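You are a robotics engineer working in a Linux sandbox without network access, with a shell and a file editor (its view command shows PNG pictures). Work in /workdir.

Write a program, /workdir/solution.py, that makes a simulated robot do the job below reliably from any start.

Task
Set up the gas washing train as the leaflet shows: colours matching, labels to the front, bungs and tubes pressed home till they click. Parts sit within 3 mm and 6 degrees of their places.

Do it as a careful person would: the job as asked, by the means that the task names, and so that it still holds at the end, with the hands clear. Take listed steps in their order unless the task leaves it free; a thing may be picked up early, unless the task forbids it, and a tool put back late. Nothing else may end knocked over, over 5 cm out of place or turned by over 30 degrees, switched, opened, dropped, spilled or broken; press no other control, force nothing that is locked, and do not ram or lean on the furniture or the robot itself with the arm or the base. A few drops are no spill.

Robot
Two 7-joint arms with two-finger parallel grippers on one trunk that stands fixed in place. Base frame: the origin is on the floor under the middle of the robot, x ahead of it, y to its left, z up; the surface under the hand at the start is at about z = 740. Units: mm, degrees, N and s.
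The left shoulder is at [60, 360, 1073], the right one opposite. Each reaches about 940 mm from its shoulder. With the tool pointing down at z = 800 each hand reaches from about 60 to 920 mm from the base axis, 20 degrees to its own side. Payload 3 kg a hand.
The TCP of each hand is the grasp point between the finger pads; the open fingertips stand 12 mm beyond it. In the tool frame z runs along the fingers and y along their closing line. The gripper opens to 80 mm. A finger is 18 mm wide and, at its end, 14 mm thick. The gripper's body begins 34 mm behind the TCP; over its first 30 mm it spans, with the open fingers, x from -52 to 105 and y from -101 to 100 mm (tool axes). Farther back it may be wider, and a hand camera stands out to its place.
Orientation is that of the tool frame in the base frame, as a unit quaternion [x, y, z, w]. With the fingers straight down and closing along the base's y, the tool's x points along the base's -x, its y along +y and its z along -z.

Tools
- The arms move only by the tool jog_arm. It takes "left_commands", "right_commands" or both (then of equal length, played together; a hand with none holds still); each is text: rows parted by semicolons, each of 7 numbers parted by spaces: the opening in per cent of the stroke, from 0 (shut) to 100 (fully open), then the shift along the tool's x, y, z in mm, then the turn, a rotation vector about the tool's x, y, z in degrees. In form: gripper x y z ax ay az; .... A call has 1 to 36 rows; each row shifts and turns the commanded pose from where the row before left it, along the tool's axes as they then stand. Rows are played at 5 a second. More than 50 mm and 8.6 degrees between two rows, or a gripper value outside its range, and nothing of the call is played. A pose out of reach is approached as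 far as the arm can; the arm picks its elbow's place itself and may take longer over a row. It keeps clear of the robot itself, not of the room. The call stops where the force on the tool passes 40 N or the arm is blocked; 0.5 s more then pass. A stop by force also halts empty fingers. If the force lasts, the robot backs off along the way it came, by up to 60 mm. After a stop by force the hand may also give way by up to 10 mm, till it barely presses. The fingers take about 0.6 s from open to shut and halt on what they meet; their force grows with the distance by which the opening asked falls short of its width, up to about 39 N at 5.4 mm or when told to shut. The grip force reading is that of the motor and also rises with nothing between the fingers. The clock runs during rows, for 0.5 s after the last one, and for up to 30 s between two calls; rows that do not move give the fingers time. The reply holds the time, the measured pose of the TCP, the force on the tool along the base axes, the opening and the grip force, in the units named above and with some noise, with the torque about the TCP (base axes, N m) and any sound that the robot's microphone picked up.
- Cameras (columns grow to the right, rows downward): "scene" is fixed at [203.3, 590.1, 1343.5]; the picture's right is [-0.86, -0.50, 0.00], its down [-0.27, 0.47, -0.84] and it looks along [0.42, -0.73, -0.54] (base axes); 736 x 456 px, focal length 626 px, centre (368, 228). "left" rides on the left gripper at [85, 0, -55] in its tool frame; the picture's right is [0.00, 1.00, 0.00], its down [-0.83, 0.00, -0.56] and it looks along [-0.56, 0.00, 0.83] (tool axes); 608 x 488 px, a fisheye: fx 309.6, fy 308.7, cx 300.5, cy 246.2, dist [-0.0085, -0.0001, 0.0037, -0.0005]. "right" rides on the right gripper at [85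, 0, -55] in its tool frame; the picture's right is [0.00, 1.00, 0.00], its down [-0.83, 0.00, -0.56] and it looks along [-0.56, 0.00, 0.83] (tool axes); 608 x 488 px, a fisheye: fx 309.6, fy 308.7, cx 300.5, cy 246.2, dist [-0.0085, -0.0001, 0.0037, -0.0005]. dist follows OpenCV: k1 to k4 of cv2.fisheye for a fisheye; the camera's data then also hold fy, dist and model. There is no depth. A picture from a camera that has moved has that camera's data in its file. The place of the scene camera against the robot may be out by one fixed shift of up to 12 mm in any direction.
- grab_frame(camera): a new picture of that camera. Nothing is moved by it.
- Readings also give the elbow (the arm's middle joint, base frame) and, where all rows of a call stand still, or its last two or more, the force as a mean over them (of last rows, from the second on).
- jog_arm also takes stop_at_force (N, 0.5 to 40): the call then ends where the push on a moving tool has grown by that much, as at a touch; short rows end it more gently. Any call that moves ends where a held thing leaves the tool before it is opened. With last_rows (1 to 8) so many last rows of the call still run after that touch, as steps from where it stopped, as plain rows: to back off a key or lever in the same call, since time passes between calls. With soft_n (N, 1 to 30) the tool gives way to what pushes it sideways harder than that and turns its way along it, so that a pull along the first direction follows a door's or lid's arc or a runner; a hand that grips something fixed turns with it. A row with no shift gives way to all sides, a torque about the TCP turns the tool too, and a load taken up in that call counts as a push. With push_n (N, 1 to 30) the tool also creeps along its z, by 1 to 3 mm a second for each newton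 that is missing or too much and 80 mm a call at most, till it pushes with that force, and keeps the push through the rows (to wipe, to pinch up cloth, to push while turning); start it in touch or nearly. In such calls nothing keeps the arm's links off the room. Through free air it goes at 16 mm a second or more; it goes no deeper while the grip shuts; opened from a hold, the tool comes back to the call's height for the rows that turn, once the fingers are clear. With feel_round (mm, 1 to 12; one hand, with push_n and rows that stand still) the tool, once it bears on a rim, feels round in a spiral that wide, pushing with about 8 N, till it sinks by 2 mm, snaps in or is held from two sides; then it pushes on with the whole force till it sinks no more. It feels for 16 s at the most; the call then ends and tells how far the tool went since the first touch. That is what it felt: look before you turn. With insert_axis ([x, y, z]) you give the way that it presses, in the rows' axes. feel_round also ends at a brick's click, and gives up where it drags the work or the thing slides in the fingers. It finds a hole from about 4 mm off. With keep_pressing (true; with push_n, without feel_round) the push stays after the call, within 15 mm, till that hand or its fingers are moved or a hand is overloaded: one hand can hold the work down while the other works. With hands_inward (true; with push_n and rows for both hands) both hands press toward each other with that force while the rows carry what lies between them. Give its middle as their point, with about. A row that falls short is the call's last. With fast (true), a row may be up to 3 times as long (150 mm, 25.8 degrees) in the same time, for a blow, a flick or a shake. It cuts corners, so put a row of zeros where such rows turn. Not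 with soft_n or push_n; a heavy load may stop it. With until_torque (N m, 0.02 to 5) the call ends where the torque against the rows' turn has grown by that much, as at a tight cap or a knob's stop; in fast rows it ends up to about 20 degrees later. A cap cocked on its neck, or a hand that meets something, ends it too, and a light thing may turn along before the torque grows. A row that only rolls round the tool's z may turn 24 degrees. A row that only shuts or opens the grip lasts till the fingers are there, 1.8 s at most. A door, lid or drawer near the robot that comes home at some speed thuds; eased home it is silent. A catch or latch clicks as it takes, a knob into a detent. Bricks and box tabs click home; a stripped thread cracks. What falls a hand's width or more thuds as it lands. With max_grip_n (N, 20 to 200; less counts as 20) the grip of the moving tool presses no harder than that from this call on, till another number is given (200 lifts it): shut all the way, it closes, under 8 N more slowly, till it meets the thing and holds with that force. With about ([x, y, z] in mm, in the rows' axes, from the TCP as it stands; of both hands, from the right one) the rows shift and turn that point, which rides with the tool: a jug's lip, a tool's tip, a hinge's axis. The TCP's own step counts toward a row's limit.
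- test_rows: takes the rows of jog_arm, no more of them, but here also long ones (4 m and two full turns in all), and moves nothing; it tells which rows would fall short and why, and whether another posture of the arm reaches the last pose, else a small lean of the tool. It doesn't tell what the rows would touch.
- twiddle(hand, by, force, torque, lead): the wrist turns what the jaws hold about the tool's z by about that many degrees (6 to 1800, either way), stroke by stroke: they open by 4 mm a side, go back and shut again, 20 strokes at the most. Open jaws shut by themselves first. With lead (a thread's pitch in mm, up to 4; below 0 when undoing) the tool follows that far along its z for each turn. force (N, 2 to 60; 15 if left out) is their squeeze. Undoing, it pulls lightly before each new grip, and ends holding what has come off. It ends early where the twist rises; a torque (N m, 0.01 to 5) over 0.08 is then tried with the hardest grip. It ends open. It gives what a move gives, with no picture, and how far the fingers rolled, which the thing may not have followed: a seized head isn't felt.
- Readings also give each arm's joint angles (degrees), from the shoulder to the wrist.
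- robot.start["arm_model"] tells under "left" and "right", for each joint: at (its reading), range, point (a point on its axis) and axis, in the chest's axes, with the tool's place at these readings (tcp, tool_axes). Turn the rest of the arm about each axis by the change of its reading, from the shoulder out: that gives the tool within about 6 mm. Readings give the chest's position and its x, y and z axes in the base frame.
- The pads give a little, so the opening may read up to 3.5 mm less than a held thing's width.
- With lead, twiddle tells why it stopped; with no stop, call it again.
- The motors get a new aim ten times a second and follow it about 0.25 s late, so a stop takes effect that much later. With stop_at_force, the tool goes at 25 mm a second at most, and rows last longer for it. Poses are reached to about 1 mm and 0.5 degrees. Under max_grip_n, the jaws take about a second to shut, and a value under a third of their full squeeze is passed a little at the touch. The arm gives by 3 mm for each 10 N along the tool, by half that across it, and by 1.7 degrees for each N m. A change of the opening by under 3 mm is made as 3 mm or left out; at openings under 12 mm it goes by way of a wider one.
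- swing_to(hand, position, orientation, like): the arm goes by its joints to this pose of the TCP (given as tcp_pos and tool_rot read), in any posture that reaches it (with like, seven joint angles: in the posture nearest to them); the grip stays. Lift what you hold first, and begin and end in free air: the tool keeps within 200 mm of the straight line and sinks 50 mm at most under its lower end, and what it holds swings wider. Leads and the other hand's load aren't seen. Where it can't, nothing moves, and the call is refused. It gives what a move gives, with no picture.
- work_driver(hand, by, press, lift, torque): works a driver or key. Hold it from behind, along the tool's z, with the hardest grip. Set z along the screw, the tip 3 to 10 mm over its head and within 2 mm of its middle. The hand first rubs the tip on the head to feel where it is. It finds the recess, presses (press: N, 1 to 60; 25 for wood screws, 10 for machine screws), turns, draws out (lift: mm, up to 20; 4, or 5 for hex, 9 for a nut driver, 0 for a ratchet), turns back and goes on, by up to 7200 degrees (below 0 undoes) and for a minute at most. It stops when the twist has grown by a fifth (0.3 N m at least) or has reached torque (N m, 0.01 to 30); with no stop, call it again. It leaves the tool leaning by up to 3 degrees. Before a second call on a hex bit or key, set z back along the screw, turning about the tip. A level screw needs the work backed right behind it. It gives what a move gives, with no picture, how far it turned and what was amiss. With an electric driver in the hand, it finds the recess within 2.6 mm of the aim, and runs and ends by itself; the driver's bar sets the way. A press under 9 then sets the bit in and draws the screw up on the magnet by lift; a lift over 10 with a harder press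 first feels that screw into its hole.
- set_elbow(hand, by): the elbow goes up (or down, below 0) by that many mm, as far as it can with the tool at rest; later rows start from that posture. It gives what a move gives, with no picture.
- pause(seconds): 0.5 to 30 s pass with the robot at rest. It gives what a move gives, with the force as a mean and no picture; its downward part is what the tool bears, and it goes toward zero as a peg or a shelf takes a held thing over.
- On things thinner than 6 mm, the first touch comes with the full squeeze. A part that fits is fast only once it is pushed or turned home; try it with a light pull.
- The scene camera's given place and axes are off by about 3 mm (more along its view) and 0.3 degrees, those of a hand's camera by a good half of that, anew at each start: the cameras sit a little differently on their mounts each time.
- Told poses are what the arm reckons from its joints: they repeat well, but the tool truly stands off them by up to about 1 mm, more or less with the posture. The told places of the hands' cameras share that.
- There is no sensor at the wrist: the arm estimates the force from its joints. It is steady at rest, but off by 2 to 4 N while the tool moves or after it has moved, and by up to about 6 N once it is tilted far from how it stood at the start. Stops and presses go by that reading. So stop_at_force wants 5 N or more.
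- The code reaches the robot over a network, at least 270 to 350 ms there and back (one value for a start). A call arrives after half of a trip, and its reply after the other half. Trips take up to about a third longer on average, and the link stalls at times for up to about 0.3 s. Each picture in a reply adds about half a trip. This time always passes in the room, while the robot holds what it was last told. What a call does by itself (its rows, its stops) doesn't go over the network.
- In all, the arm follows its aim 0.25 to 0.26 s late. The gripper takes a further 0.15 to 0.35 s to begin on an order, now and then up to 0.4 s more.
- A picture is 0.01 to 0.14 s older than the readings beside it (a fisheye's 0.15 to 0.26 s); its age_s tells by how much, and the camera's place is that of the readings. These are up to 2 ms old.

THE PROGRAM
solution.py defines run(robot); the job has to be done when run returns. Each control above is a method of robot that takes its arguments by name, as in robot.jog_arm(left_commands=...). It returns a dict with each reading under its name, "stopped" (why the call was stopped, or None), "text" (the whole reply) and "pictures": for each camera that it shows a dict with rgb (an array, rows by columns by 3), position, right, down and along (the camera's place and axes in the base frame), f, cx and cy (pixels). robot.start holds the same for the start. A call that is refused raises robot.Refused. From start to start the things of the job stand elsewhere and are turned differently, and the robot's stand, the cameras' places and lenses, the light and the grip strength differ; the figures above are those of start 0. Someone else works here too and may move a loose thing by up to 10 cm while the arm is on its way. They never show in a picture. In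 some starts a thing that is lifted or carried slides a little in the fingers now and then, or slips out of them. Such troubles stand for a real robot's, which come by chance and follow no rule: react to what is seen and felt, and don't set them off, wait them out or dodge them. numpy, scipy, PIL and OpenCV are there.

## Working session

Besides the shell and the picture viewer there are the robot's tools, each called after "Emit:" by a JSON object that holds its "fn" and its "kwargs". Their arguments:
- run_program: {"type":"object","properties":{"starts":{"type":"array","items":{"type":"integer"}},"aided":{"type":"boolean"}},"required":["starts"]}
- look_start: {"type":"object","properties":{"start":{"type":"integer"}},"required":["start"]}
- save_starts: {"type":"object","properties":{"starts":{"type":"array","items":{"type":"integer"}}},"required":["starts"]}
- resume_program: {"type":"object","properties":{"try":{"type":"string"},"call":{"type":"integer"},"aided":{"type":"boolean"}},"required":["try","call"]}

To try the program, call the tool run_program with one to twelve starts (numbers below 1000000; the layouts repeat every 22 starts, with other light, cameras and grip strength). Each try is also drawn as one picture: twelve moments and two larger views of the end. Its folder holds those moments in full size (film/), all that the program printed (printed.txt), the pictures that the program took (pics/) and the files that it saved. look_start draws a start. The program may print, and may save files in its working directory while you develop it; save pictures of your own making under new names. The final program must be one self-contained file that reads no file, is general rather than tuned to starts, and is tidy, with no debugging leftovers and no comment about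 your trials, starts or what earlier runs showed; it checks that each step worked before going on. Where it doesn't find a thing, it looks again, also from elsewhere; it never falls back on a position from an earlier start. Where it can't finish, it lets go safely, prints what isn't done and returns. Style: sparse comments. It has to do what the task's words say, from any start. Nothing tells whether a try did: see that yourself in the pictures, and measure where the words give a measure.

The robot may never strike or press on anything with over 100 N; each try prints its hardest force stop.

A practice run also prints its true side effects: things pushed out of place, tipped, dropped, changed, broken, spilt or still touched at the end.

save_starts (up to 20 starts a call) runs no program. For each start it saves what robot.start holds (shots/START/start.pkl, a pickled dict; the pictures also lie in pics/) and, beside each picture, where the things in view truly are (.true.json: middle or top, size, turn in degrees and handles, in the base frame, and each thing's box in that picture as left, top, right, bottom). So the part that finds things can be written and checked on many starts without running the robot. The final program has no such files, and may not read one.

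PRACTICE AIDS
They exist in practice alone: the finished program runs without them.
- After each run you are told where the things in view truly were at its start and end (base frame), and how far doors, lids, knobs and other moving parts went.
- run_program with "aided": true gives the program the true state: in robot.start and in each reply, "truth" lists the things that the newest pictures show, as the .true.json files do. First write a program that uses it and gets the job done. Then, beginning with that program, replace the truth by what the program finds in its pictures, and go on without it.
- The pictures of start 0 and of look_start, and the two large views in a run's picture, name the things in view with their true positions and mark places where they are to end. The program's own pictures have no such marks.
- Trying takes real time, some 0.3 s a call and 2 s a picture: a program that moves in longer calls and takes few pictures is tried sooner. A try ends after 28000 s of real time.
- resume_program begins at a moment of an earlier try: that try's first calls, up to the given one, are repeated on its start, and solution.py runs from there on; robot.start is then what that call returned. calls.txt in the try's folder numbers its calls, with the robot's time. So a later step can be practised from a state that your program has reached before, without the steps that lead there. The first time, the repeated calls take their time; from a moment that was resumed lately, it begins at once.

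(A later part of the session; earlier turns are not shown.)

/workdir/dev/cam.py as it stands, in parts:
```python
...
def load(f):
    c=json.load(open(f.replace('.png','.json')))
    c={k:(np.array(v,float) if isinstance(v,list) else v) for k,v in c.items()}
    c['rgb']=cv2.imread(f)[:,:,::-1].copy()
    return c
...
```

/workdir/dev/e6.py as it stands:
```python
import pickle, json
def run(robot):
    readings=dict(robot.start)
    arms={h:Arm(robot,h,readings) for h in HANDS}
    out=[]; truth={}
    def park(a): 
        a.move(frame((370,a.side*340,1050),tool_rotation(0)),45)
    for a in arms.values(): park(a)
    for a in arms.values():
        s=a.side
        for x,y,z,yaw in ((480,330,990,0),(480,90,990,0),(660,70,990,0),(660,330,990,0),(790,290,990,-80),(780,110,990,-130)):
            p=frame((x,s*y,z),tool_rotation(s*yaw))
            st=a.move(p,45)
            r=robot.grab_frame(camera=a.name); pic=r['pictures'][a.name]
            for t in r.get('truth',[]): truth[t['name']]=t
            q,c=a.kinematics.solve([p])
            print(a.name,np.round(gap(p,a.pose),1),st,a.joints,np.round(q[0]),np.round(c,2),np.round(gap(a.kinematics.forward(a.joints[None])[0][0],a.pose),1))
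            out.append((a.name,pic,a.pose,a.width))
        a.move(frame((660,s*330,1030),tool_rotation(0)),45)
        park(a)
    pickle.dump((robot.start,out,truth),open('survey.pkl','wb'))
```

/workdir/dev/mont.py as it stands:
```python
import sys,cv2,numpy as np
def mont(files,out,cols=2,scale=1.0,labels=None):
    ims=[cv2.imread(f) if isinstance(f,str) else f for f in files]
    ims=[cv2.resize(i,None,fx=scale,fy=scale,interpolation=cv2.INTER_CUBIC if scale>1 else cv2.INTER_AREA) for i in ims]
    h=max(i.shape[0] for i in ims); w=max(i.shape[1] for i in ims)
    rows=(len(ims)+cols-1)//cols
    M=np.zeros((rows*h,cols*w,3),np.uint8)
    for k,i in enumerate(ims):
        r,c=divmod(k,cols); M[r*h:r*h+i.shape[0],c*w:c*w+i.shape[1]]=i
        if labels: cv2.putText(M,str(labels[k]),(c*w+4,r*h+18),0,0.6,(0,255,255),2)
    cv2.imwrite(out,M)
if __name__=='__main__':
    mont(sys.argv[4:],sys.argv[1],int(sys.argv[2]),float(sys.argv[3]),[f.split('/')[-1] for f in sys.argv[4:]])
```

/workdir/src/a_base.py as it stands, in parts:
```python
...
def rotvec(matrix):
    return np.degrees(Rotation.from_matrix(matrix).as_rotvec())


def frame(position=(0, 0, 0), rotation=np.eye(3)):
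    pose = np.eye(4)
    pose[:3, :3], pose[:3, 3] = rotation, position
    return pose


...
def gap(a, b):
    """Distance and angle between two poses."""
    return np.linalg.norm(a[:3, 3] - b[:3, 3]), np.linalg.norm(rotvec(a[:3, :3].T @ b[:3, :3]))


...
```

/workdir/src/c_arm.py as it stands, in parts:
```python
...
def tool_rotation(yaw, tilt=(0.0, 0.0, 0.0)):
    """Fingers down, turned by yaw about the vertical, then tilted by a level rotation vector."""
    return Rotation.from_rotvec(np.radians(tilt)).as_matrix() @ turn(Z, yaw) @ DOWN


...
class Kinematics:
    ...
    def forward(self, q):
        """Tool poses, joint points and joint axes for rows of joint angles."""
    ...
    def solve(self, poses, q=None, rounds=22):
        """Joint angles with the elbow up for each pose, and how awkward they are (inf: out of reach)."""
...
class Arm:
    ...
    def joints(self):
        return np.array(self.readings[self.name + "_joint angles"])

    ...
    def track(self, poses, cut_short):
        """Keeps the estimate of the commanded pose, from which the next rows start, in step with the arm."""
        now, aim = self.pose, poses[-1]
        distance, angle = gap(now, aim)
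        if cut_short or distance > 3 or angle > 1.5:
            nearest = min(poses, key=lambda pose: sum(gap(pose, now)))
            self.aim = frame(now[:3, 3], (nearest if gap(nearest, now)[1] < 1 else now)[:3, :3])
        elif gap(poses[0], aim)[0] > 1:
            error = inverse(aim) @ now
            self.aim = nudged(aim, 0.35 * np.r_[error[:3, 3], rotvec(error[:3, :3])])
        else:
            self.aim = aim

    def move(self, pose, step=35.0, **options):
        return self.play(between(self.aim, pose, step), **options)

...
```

Emit:
{"fn": "run_program", "kwargs": {"starts": [17], "aided": true}}

```text
start 17: the program ran to its end; ended at 52 s after 30 calls; force stops 0; side effects: none; picture: runs/009_start17/film.png
truly, at the start (base frame, mm): generator bottle middle [508.0, -17.0, 782.0], turned -12.0 degrees; wash bottle middle [684.0, 412.0, 782.0], turned 34.0 degrees; trap bottle middle [469.0, 149.0, 782.0], turned -107.0 degrees; red bung middle [616.0, 282.0, 753.0], turned -153.0 degrees; blue bung middle [748.0, -160.0, 753.0], turned -122.0 degrees; yellow bung middle [612.0, -134.0, 753.0], turned -111.0 degrees; blue link tube middle [785.0, 125.0, 805.0], turned -90.0 degrees; yellow link tube middle [785.0, -44.0, 805.0], turned -90.0 degrees; thistle funnel middle [859.0, 87.0, 752.0], turned -133.0 degrees; drying tube middle [785.0, 205.0, 848.0], turned -90.0 degrees; sodium ball middle [649.0, 500.0, 763.0], turned -90.0 degrees; chloride ball middle [711.0, 500.0, 772.0], turned -90.0 degrees; chloride ball middle [649.0, 560.0, 772.0], turned -90.0 degrees; tubing rack middle [785.0, 60.0, 783.0], turned -90.0 degrees; sodium ball middle [711.0, 560.0, 763.0], turned -90.0 degrees; peg board middle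 [680.0, 560.0, 751.0], turned -90.0 degrees
truly, at the end (base frame, mm): generator bottle middle [508.0, -17.0, 782.0], turned -12.0 degrees; wash bottle middle [684.0, 412.0, 782.0], turned 34.0 degrees; trap bottle middle [469.0, 149.0, 782.0], turned -107.0 degrees; red bung middle [616.0, 282.0, 753.0], turned -153.0 degrees; blue bung middle [748.0, -160.0, 753.0], turned -122.0 degrees; yellow bung middle [612.0, -134.0, 753.0], turned -111.0 degrees; blue link tube middle [785.0, 125.0, 805.0], turned -90.0 degrees; yellow link tube middle [785.0, -44.0, 805.0], turned -90.0 degrees; thistle funnel middle [859.0, 87.0, 752.0], turned -133.0 degrees; drying tube middle [785.0, 205.0, 848.0], turned -90.0 degrees; sodium ball middle [649.0, 500.0, 763.0], turned -90.0 degrees
left [0.8 0.3] None [  2.7 -15.1   1.4 148.1   0.5  47.2   3.7] [  4. -15.   0. 148.   0.  47.   4.] [0.] [0.9 0.1]
left [0.5 0. ] None [ 14.3  -2.4  18.3 134.2   1.1  48.1  31.9] [ 33.  -2.   0. 134.  -0.  48.  33.] [0.] [0.7 0.1]
left [1.4 0.3] None [13.4 25.5 14.3 96.2 -7.  59.3 29.9] [26. 25. -0. 96. -0. 59. 26.] [0.] [0.9 0.1]
left [1.8 0. ] None [ -3.7  13.9   7.1 113.   -2.1  53.3   4.4] [  3.  14.  -0. 113.  -0.  53.   3.] [0.] [0.6 0.1]
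left [0.8 0.2] None [ -6.7  38.9  17.1  75.3 -11.6  67.3 -68.7] [  5.  38.  -0.  75.  -0.  67. -75.] [0.] [0.5 0.1]
left [1.1 0.3] None [   4.    48.3   25.6   61.6  -19.8   74.1 -102.7] [  19.   46.   -0.   62.   -0.   72. -111.] [0.] [0.8 0.1]
right [1.  0.2] None [ 11.7 -15.2  -7.7 148.3  -2.7  47.1   6.1] [  4. -15.   0. 148.  -0.  47.   4.] [0.] [0.7 0.1]
right [1.1 0. ] None [ 23.3  -2.2   9.3 134.1   0.5  48.   32.3] [ 33.  -2.   0. 134.  -0.  48.  33.] [0.] [0.7 0.1]
right [0.8 0. ] None [20.4 25.   6.3 96.3 -3.1 58.9 27.7] [26. 25. -0. 96. -0. 59. 26.] [0.] [0.6 0. ]
right [1.3 0. ] None [  3.8  13.9  -0.9 112.8   0.3  53.3   2.8] [  3.  14.  -0. 113.  -0.  53.   3.] [0.] [0.4 0.1]
right [0.9 0.1] None [ -2.   38.4  10.4  75.   -6.9  67.1 -71.1] [  5.  38.  -0.  75.  -0.  67. -75.] [0.] [0.5 0.1]
right [0.8 0.4] None [   7.4   47.4   19.7   61.3  -15.3   73.8 -104.3] [  19.   45.   -0.   62.   -0.   72. -111.] [0.] [0.6 0.1]
```

```bash
cd /workdir; python3 -c "
import sys,pickle; sys.path.insert(0,'dev')
from mont import mont
s,o,t=pickle.load(open('runs/009_start17/survey.pkl','rb'))
mont([p[1]['rgb'][:450,:,::-1] for p in o],'view/a.png',4,0.75)"
```

```text
(no output)
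```

View /workdir/view/a.png

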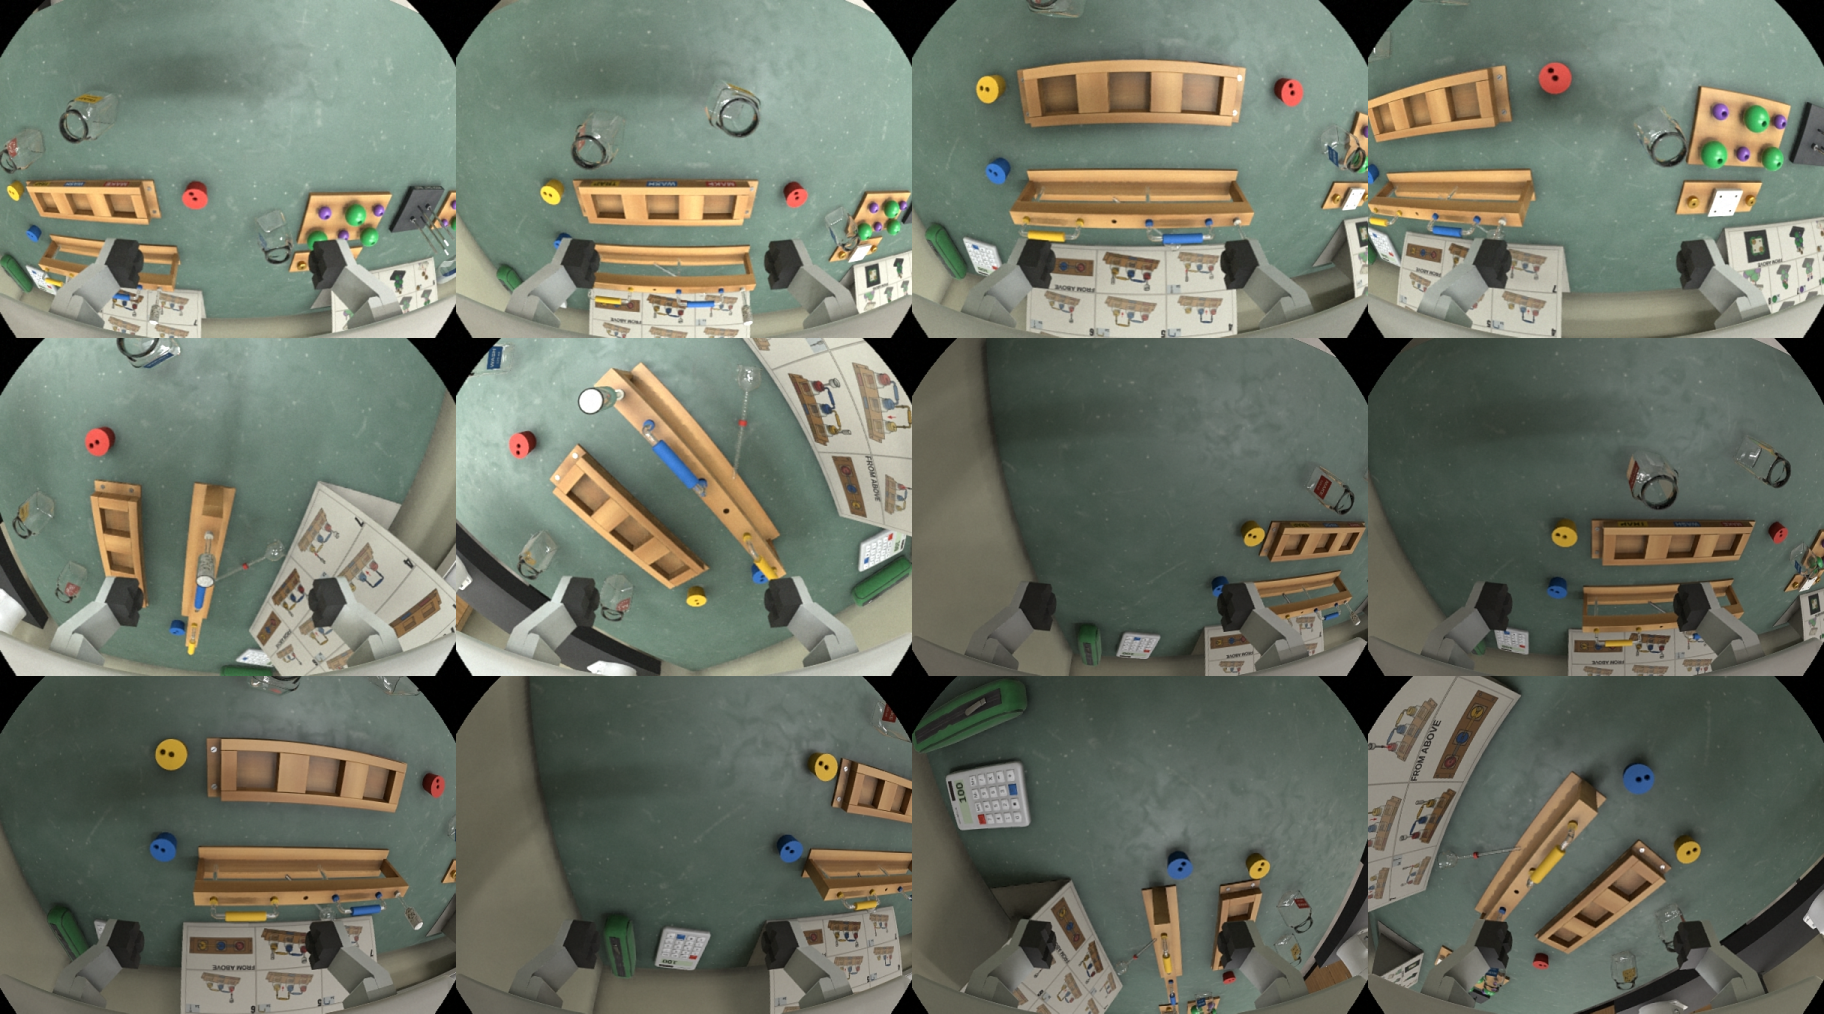

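```bash
cd /workdir; python3 - <<'E'
s=open('dev/e6.py').read()
s=s.replace("(790,290,990,-80),(780,110,990,-130))","(790,290,990,-80),(780,110,990,-130),(600,330,990,-125))")
s=s.replace("""            q,c=a.kinematics.solve([p])
""","").replace("            print(a.name,np.round(gap(p,a.pose),1),st,a.joints,np.round(q[0]),np.round(c,2),np.round(gap(a.kinematics.forward(a.joints[None])[0][0],a.pose),1))\n","")
s=s.replace("        a.move(frame((660,s*330,1030),tool_rotation(0)),45)\n","        a.move(frame((500,s*330,1030),tool_rotation(0)),45)\n")
open('dev/e6.py','w').write(s)
s=open('src/c_arm.py').read()
s=s.replace("0.35 * np.r_[error[:3, 3], rotvec(error[:3, :3])]","np.r_[0.4 * error[:3, 3], 0.15 * rotvec(error[:3, :3])]")
open('src/c_arm.py','w').write(s)
E
./build dev/e6.py
```

```text
457 solution.py
```

Emit:
{"fn": "run_program", "kwargs": {"starts": [22,23,24,25,26,27,28,29,30,31,32], "aided": true}}

```text
start 22: the program ran to its end; ended at 54 s after 34 calls; force stops 0; side effects: none; picture: runs/010_start22/film.png
truly, at the start (base frame, mm): generator bottle middle [520.0, -145.0, 782.0], turned -72.0 degrees; wash bottle middle [611.0, 217.0, 782.0], turned -13.0 degrees; trap bottle middle [497.0, -13.0, 782.0], turned -168.0 degrees; red bung middle [769.0, 159.0, 753.0], turned -75.0 degrees; blue bung middle [623.0, -328.0, 753.0], turned -177.0 degrees; yellow bung middle [741.0, -180.0, 753.0], turned -166.0 degrees; blue link tube middle [823.0, 4.0, 805.0], turned -92.0 degrees; yellow link tube middle [817.0, -165.0, 805.0], turned -92.0 degrees; thistle funnel middle [610.0, 106.0, 751.0], turned -161.0 degrees; drying tube middle [825.0, 84.0, 848.0], turned -92.0 degrees; sodium ball middle [649.0, 400.0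, 763.0], turned -90.0 degrees; tubing rack middle [820.0, -61.0, 783.0], turned -92.0 degrees
truly, at the end (base frame, mm): generator bottle middle [520.0, -145.0, 782.0], turned -72.0 degrees; wash bottle middle [611.0, 217.0, 782.0], turned -13.0 degrees; trap bottle middle [497.0, -13.0, 782.0], turned -168.0 degrees; red bung middle [769.0, 159.0, 753.0], turned -75.0 degrees; blue bung middle [623.0, -328.0, 753.0], turned -177.0 degrees; yellow bung middle [741.0, -180.0, 753.0], turned -166.0 degrees; blue link tube middle [823.0, 4.0, 805.0], turned -92.0 degrees; yellow link tube middle [817.0, -165.0, 805.0], turned -92.0 degrees; thistle funnel middle [610.0, 106.0, 751.0], turned -161.0 degrees; drying tube middle [825.0, 84.0, 848.0], turned -92.0 degrees; sodium ball middle [649.0, 400.0, 763.0], turned -90.0 degrees; chloride ball middle [649.0, 460.0, 772.0], turned -90.0 degrees; sodium ball middle [649.0, 520.0, 763.0], turned -90.0 degrees; chloride ball middle [711.0, 400.0, 772.0], turned -90.0 degrees

start 23: the program ran to its end; ended at 56 s after 34 calls; force stops 0; side effects: none; picture: runs/010_start23/film.png
truly, at the start (base frame, mm): generator bottle middle [867.0, -29.0, 782.0], turned 123.0 degrees; wash bottle middle [566.0, 236.0, 782.0], turned -50.0 degrees; trap bottle middle [544.0, 57.0, 782.0], turned -120.0 degrees; red bung middle [577.0, 152.0, 753.0], turned -57.0 degrees; blue bung middle [597.0, -188.0, 753.0], turned 21.0 degrees; yellow bung middle [707.0, -135.0, 753.0], turned -150.0 degrees; blue link tube middle [785.0, 75.0, 805.0], turned -90.0 degrees; yellow link tube middle [785.0, -94.0, 805.0], turned -90.0 degrees; thistle funnel middle [728.0, 61.0, 749.0], turned -9.0 degrees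; drying tube middle [785.0, 155.0, 848.0], turned -90.0 degrees; sodium ball middle [649.0, 450.0, 763.0], turned -90.0 degrees; chloride ball middle [711.0, 450.0, 772.0], turned -90.0 degrees; chloride ball middle [649.0, 510.0, 772.0], turned -90.0 degrees; tubing rack middle [785.0, 10.0, 783.0], turned -90.0 degrees; peg board middle [680.0, 510.0, 751.0], turned -90.0 degrees
truly, at the end (base frame, mm): generator bottle middle [867.0, -29.0, 782.0], turned 123.0 degrees; wash bottle middle [566.0, 236.0, 782.0], turned -50.0 degrees; trap bottle middle [544.0, 57.0, 782.0], turned -120.0 degrees; red bung middle [577.0, 152.0, 753.0], turned -57.0 degrees; blue bung middle [597.0, -188.0, 753.0], turned 21.0 degrees; yellow bung middle [707.0, -135.0, 753.0], turned -150.0 degrees; blue link tube middle [785.0, 75.0, 805.0], turned -90.0 degrees; yellow link tube middle [785.0, -94.0, 805.0], turned -90.0 degrees; thistle funnel middle [728.0, 61.0, 749.0], turned -9.0 degrees; drying tube middle [785.0, 155.0, 848.0], turned -90.0 degrees; sodium ball middle [649.0, 450.0, 763.0], turned -90.0 degrees; chloride ball middle [649.0, 510.0, 772.0], turned -90.0 degrees

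start 24: the program ran to its end; ended at 58 s after 34 calls; force stops 0; side effects: none; picture: runs/010_start24/film.png
truly, at the start (base frame, mm): generator bottle middle [631.0, -322.0, 782.0], turned -86.0 degrees; wash bottle middle [590.0, 190.0, 782.0], turned 116.0 degrees; trap bottle middle [486.0, 261.0, 782.0], turned 113.0 degrees; red bung middle [758.0, 284.0, 753.0], turned -32.0 degrees; blue bung middle [820.0, -174.0, 753.0], turned 6.0 degrees; yellow bung middle [658.0, -168.0, 753.0], turned 157.0 degrees; blue link tube middle [873.0, 128.0, 805.0], turned -82.0 degrees; yellow link tube middle [895.0, -39.0, 805.0], turned -82.0 degrees; thistle funnel middle [642.0, 12.0, 766.0], turned -42.0 degrees; drying tube middle [862.0, 208.0, 848.0], turned -82.0 degrees; sodium ball middle [699.0, 500.0, 763.0], turned -90.0 degrees; tubing rack middle [881.0, 64.0, 783.0], turned -82.0 degrees
truly, at the end (base frame, mm): generator bottle middle [631.0, -322.0, 782.0], turned -86.0 degrees; wash bottle middle [590.0, 190.0, 782.0], turned 116.0 degrees; trap bottle middle [486.0, 261.0, 782.0], turned 113.0 degrees; red bung middle [758.0, 284.0, 753.0], turned -32.0 degrees; blue bung middle [820.0, -174.0, 753.0], turned 6.0 degrees; yellow bung middle [658.0, -168.0, 753.0], turned 157.0 degrees; blue link tube middle [873.0, 128.0, 805.0], turned -82.0 degrees; yellow link tube middle [895.0, -39.0, 805.0], turned -82.0 degrees; thistle funnel middle [642.0, 12.0, 766.0], turned -42.0 degrees; drying tube middle [862.0, 208.0, 848.0], turned -82.0 degrees

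start 25: the program ran to its end; ended at 53 s after 34 calls; force stops 0; side effects: none; picture: runs/010_start25/film.png
truly, at the start (base frame, mm): generator bottle middle [802.0, -155.0, 782.0], turned -66.0 degrees; wash bottle middle [709.0, 351.0, 782.0], turned -75.0 degrees; trap bottle middle [510.0, 96.0, 782.0], turned -46.0 degrees; red bung middle [664.0, 267.0, 753.0], turned -64.0 degrees; blue bung middle [601.0, -263.0, 753.0], turned 68.0 degrees; yellow bung middle [642.0, -152.0, 753.0], turned -58.0 degrees; blue link tube middle [807.0, 197.0, 805.0], turned -88.0 degrees; yellow link tube middle [814.0, 28.0, 805.0], turned -88.0 degrees; thistle funnel middle [563.0, -64.0, 749.0], turned 0.0 degrees; drying tube middle [803.0, 277.0, 848.0], turned -88.0 degrees; sodium ball middle [649.0, 500.0, 763.0], turned -90.0 degrees; tubing rack middle [810.0, 133.0, 783.0], turned -88.0 degrees; chloride ball middle [711.0, 500.0, 772.0], turned -90.0 degrees
truly, at the end (base frame, mm): generator bottle middle [802.0, -155.0, 782.0], turned -66.0 degrees; wash bottle middle [709.0, 351.0, 782.0], turned -75.0 degrees; trap bottle middle [510.0, 96.0, 782.0], turned -46.0 degrees; red bung middle [664.0, 267.0, 753.0], turned -64.0 degrees; blue bung middle [601.0, -263.0, 753.0], turned 68.0 degrees; yellow bung middle [642.0, -152.0, 753.0], turned -58.0 degrees; blue link tube middle [807.0, 197.0, 805.0], turned -88.0 degrees; yellow link tube middle [814.0, 28.0, 805.0], turned -88.0 degrees; thistle funnel middle [563.0, -64.0, 749.0], turned 0.0 degrees; drying tube middle [803.0, 277.0, 848.0], turned -88.0 degrees; sodium ball middle [649.0, 500.0, 763.0], turned -90.0 degrees

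start 26: the program ran to its end; ended at 57 s after 34 calls; force stops 0; side effects: none; picture: runs/010_start26/film.png
truly, at the start (base frame, mm): generator bottle middle [476.0, 31.0, 782.0], turned 80.0 degrees; wash bottle middle [659.0, 314.0, 782.0], turned 18.0 degrees; trap bottle middle [677.0, 97.0, 782.0], turned 28.0 degrees; red bung middle [671.0, 218.0, 753.0], turned -105.0 degrees; blue bung middle [617.0, -273.0, 753.0], turned -132.0 degrees; yellow bung middle [537.0, -158.0, 753.0], turned -146.0 degrees; blue link tube middle [787.0, 61.0, 805.0], turned -94.0 degrees; yellow link tube middle [774.0, -107.0, 805.0], turned -94.0 degrees; thistle funnel middle [696.0, -88.0, 749.0], turned -8.0 degrees; drying tube middle [792.0, 142.0, 848.0], turned -94.0 degrees; sodium ball middle [599.0, 450.0, 763.0], turned -90.0 degrees; chloride ball middle [661.0, 450.0, 772.0], turned -90.0 degrees; chloride ball middle [599.0, 510.0, 772.0], turned -90.0 degrees; sodium ball middle [661.0, 510.0, 763.0], turned -90.0 degrees; thumb nut middle [760.0, 446.0, 755.0], turned 90.0 degrees; peg board middle [630.0, 510.0, 751.0], turned -90.0 degrees
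truly, at the end (base frame, mm): generator bottle middle [476.0, 31.0, 782.0], turned 80.0 degrees; wash bottle middle [659.0, 314.0, 782.0], turned 18.0 degrees; trap bottle middle [677.0, 97.0, 782.0], turned 28.0 degrees; red bung middle [671.0, 218.0, 753.0], turned -105.0 degrees; blue bung middle [617.0, -273.0, 753.0], turned -132.0 degrees; yellow bung middle [537.0, -158.0, 753.0], turned -146.0 degrees; blue link tube middle [787.0, 61.0, 805.0], turned -94.0 degrees; yellow link tube middle [774.0, -107.0, 805.0], turned -94.0 degrees; thistle funnel middle [696.0, -88.0, 749.0], turned -8.0 degrees; drying tube middle [792.0, 142.0, 848.0], turned -94.0 degrees; sodium ball middle [599.0, 450.0, 763.0], turned -90.0 degrees; chloride ball middle [599.0, 510.0, 772.0], turned -90.0 degrees; chloride ball middle [661.0, 450.0, 772.0], turned -90.0 degrees; sodium ball middle [599.0, 570.0, 763.0], turned -90.0 degrees; peg board middle [630.0, 510.0, 751.0], turned -90.0 degrees; sodium ball middle [661.0, 510.0, 763.0], turned -90.0 degrees

start 27: the program ran to its end; ended at 55 s after 34 calls; force stops 0; side effects: none; picture: runs/010_start27/film.png
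truly, at the start (base frame, mm): generator bottle middle [846.0, -272.0, 782.0], turned 155.0 degrees; wash bottle middle [541.0, 144.0, 782.0], turned -171.0 degrees; trap bottle middle [594.0, -69.0, 782.0], turned -14.0 degrees; red bung middle [646.0, 201.0, 753.0], turned -142.0 degrees; blue bung middle [609.0, -254.0, 753.0], turned -169.0 degrees; yellow bung middle [765.0, -147.0, 753.0], turned 60.0 degrees; blue link tube middle [868.0, 92.0, 805.0], turned -79.0 degrees; yellow link tube middle [901.0, -74.0, 805.0], turned -79.0 degrees; thistle funnel middle [732.0, 151.0, 749.0], turned 38.0 degrees; drying tube middle [852.0, 171.0, 848.0], turned -79.0 degrees
truly, at the end (base frame, mm): generator bottle middle [846.0, -272.0, 782.0], turned 155.0 degrees; wash bottle middle [541.0, 144.0, 782.0], turned -171.0 degrees; trap bottle middle [594.0, -69.0, 782.0], turned -14.0 degrees; red bung middle [646.0, 201.0, 753.0], turned -142.0 degrees; blue bung middle [609.0, -254.0, 753.0], turned -169.0 degrees; yellow bung middle [765.0, -147.0, 753.0], turned 60.0 degrees; blue link tube middle [868.0, 92.0, 805.0], turned -79.0 degrees; yellow link tube middle [901.0, -74.0, 805.0], turned -79.0 degrees; thistle funnel middle [732.0, 151.0, 749.0], turned 38.0 degrees; drying tube middle [852.0, 171.0, 848.0], turned -79.0 degrees; sodium ball middle [699.0, 450.0, 763.0], turned -90.0 degrees

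start 28: the program ran to its end; ended at 56 s after 34 calls; force stops 0; side effects: none; picture: runs/010_start28/film.png
truly, at the start (base frame, mm): generator bottle middle [521.0, -24.0, 782.0], turned -44.0 degrees; wash bottle middle [813.0, 269.0, 782.0], turned 31.0 degrees; trap bottle middle [583.0, 320.0, 782.0], turned -3.0 degrees; red bung middle [677.0, 242.0, 753.0], turned -38.0 degrees; blue bung middle [586.0, -264.0, 753.0], turned 65.0 degrees; yellow bung middle [596.0, -138.0, 753.0], turned -112.0 degrees; blue link tube middle [845.0, 105.0, 805.0], turned -101.0 degrees; yellow link tube middle [814.0, -61.0, 805.0], turned -101.0 degrees; thistle funnel middle [690.0, 142.0, 764.0], turned 32.0 degrees; drying tube middle [860.0, 184.0, 848.0], turned -101.0 degrees; tubing rack middle [833.0, 42.0, 783.0], turned -101.0 degrees; sodium ball middle [649.0, 500.0, 763.0], turned -90.0 degrees; chloride ball middle [711.0, 500.0, 772.0], turned -90.0 degrees; chloride ball middle [649.0, 560.0, 772.0], turned -90.0 degrees; sodium ball middle [711.0, 560.0, 763.0], turned -90.0 degrees; peg board middle [680.0, 560.0, 751.0], turned -90.0 degrees
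truly, at the end (base frame, mm): generator bottle middle [521.0, -24.0, 782.0], turned -44.0 degrees; wash bottle middle [813.0, 269.0, 782.0], turned 31.0 degrees; trap bottle middle [583.0, 320.0, 782.0], turned -3.0 degrees; red bung middle [677.0, 242.0, 753.0], turned -38.0 degrees; blue bung middle [586.0, -264.0, 753.0], turned 65.0 degrees; yellow bung middle [596.0, -138.0, 753.0], turned -112.0 degrees; blue link tube middle [845.0, 105.0, 805.0], turned -101.0 degrees; yellow link tube middle [814.0, -61.0, 805.0], turned -101.0 degrees; thistle funnel middle [690.0, 142.0, 764.0], turned 32.0 degrees; drying tube middle [860.0, 184.0, 848.0], turned -101.0 degrees; sodium ball middle [649.0, 500.0, 763.0], turned -90.0 degrees

start 29: the program ran to its end; ended at 57 s after 34 calls; force stops 0; side effects: none; picture: runs/010_start29/film.png
truly, at the start (base frame, mm): generator bottle middle [540.0, -425.0, 782.0], turned 148.0 degrees; wash bottle middle [770.0, 235.0, 782.0], turned -173.0 degrees; trap bottle middle [633.0, 323.0, 782.0], turned 151.0 degrees; red bung middle [562.0, 219.0, 753.0], turned 72.0 degrees; blue bung middle [609.0, -273.0, 753.0], turned 40.0 degrees; yellow bung middle [515.0, -148.0, 753.0], turned 35.0 degrees; blue link tube middle [735.0, 75.0, 805.0], turned -90.0 degrees; yellow link tube middle [735.0, -94.0, 805.0], turned -90.0 degrees; thistle funnel middle [744.0, -238.0, 749.0], turned 168.0 degrees; drying tube middle [735.0, 155.0, 848.0], turned -90.0 degrees; tubing rack middle [735.0, 10.0, 783.0], turned -90.0 degrees; chloride ball middle [661.0, 450.0, 772.0], turned -90.0 degrees; leaflet middle [974.0, 10.0, 873.0], turned -90.0 degrees; sodium ball middle [599.0, 450.0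, 763.0], turned -90.0 degrees
truly, at the end (base frame, mm): generator bottle middle [540.0, -425.0, 782.0], turned 148.0 degrees; wash bottle middle [770.0, 235.0, 782.0], turned -173.0 degrees; trap bottle middle [633.0, 323.0, 782.0], turned 151.0 degrees; red bung middle [562.0, 219.0, 753.0], turned 72.0 degrees; blue bung middle [609.0, -273.0, 753.0], turned 40.0 degrees; yellow bung middle [515.0, -148.0, 753.0], turned 35.0 degrees; blue link tube middle [735.0, 75.0, 805.0], turned -90.0 degrees; yellow link tube middle [735.0, -94.0, 805.0], turned -90.0 degrees; thistle funnel middle [744.0, -238.0, 749.0], turned 168.0 degrees; drying tube middle [735.0, 155.0, 848.0], turned -90.0 degrees; sodium ball middle [599.0, 450.0, 763.0], turned -90.0 degrees; chloride ball middle [599.0, 510.0, 772.0], turned -90.0 degrees; chloride ball middle [661.0, 450.0, 772.0], turned -90.0 degrees; sodium ball middle [599.0, 570.0, 763.0], turned -90.0 degrees; peg board middle [630.0, 510.0, 751.0], turned -90.0 degrees; sodium ball middle [661.0, 510.0, 763.0], turned -90.0 degrees

start 30: the program ran to its end; ended at 58 s after 34 calls; force stops 0; side effects: none; picture: runs/010_start30/film.png
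truly, at the start (base frame, mm): generator bottle middle [820.0, 4.0, 782.0], turned 136.0 degrees; wash bottle middle [824.0, 278.0, 782.0], turned 148.0 degrees; trap bottle middle [436.0, 230.0, 782.0], turned 70.0 degrees; red bung middle [633.0, 181.0, 753.0], turned 100.0 degrees; blue bung middle [570.0, -187.0, 753.0], turned 25.0 degrees; yellow bung middle [686.0, -206.0, 753.0], turned -150.0 degrees; blue link tube middle [735.0, 75.0, 805.0], turned -90.0 degrees; yellow link tube middle [735.0, -94.0, 805.0], turned -90.0 degrees; thistle funnel middle [661.0, -37.0, 749.0], turned -8.0 degrees; drying tube middle [735.0, 155.0, 848.0], turned -90.0 degrees; sodium ball middle [599.0, 450.0, 763.0], turned -90.0 degrees; tubing rack middle [735.0, 10.0, 783.0], turned -90.0 degrees; chloride ball middle [661.0, 450.0, 772.0], turned -90.0 degrees; chloride ball middle [599.0, 510.0, 772.0], turned -90.0 degrees
truly, at the end (base frame, mm): generator bottle middle [820.0, 4.0, 782.0], turned 136.0 degrees; wash bottle middle [824.0, 278.0, 782.0], turned 148.0 degrees; trap bottle middle [436.0, 230.0, 782.0], turned 70.0 degrees; red bung middle [633.0, 181.0, 753.0], turned 100.0 degrees; blue bung middle [570.0, -187.0, 753.0], turned 25.0 degrees; yellow bung middle [686.0, -206.0, 753.0], turned -150.0 degrees; blue link tube middle [735.0, 75.0, 805.0], turned -90.0 degrees; yellow link tube middle [735.0, -94.0, 805.0], turned -90.0 degrees; thistle funnel middle [661.0, -37.0, 749.0], turned -8.0 degrees; drying tube middle [735.0, 155.0, 848.0], turned -90.0 degrees; sodium ball middle [599.0, 450.0, 763.0], turned -90.0 degrees; chloride ball middle [599.0, 510.0, 772.0], turned -90.0 degrees; chloride ball middle [661.0, 450.0, 772.0],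 turned -90.0 degrees; sodium ball middle [599.0, 570.0, 763.0], turned -90.0 degrees; peg board middle [630.0, 510.0, 751.0], turned -90.0 degrees; sodium ball middle [661.0, 510.0, 763.0], turned -90.0 degrees

start 31: the program ran to its end; ended at 54 s after 34 calls; force stops 0; side effects: none; picture: runs/010_start31/film.png
truly, at the start (base frame, mm): generator bottle middle [764.0, -318.0, 782.0], turned -149.0 degrees; wash bottle middle [561.0, 413.0, 782.0], turned 54.0 degrees; trap bottle middle [609.0, 179.0, 782.0], turned 17.0 degrees; red bung middle [774.0, 229.0, 753.0], turned -104.0 degrees; blue bung middle [631.0, -265.0, 753.0], turned -168.0 degrees; yellow bung middle [718.0, -123.0, 753.0], turned 85.0 degrees; blue link tube middle [886.0, 165.0, 805.0], turned -95.0 degrees; yellow link tube middle [869.0, -4.0, 805.0], turned -95.0 degrees; thistle funnel middle [778.0, 100.0, 749.0], turned -13.0 degrees; drying tube middle [893.0, 245.0, 848.0], turned -95.0 degrees; sodium ball middle [699.0, 620.0, 763.0], turned -90.0 degrees; chloride ball middle [699.0, 560.0, 772.0], turned -90.0 degrees; sodium ball middle [699.0, 500.0, 763.0], turned -90.0 degrees; lattice stand middle [715.0, 760.0, 809.0], turned -90.0 degrees
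truly, at the end (base frame, mm): generator bottle middle [764.0, -318.0, 782.0], turned -149.0 degrees; wash bottle middle [561.0, 413.0, 782.0], turned 54.0 degrees; trap bottle middle [609.0, 179.0, 782.0], turned 17.0 degrees; red bung middle [774.0, 229.0, 753.0], turned -104.0 degrees; blue bung middle [631.0, -265.0, 753.0], turned -168.0 degrees; yellow bung middle [718.0, -123.0, 753.0], turned 85.0 degrees; blue link tube middle [886.0, 165.0, 805.0], turned -95.0 degrees; yellow link tube middle [869.0, -4.0, 805.0], turned -95.0 degrees; thistle funnel middle [778.0, 100.0, 749.0], turned -13.0 degrees; drying tube middle [893.0, 245.0, 848.0], turned -95.0 degrees

start 32: the program ran to its end; ended at 56 s after 34 calls; force stops 0; side effects: none; picture: runs/010_start32/film.png
truly, at the start (base frame, mm): generator bottle middle [762.0, -320.0, 782.0], turned 74.0 degrees; wash bottle middle [737.0, 243.0, 782.0], turned -130.0 degrees; trap bottle middle [649.0, 301.0, 782.0], turned -71.0 degrees; red bung middle [632.0, 209.0, 753.0], turned -40.0 degrees; blue bung middle [601.0, -287.0, 753.0], turned -38.0 degrees; yellow bung middle [567.0, -190.0, 753.0], turned -78.0 degrees; blue link tube middle [786.0, 34.0, 805.0], turned -99.0 degrees; yellow link tube middle [761.0, -133.0, 805.0], turned -99.0 degrees; thistle funnel middle [660.0, -38.0, 749.0], turned 158.0 degrees; drying tube middle [798.0, 114.0, 848.0], turned -99.0 degrees; tubing rack middle [776.0, -29.0, 783.0], turned -99.0 degrees
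truly, at the end (base frame, mm): generator bottle middle [762.0, -320.0, 782.0], turned 74.0 degrees; wash bottle middle [737.0, 243.0, 782.0], turned -130.0 degrees; trap bottle middle [649.0, 301.0, 782.0], turned -71.0 degrees; red bung middle [632.0, 209.0, 753.0], turned -40.0 degrees; blue bung middle [601.0, -287.0, 753.0], turned -38.0 degrees; yellow bung middle [567.0, -190.0, 753.0], turned -78.0 degrees; blue link tube middle [786.0, 34.0, 805.0], turned -99.0 degrees; yellow link tube middle [761.0, -133.0, 805.0], turned -99.0 degrees; thistle funnel middle [660.0, -38.0, 749.0], turned 158.0 degrees; drying tube middle [798.0, 114.0, 848.0], turned -99.0 degrees; sodium ball middle [599.0, 450.0, 763.0], turned -90.0 degrees; chloride ball middle [599.0, 510.0, 772.0], turned -90.0 degrees; chloride ball middle [661.0, 450.0, 772.0], turned -90.0 degrees; sodium ball middle [599.0, 570.0, 763.0], turned -90.0 degrees; peg board middle [630.0, 510.0, 751.0], turned -90.0 degrees; sodium ball middle [661.0, 510.0, 763.0], turned -90.0 degrees
```

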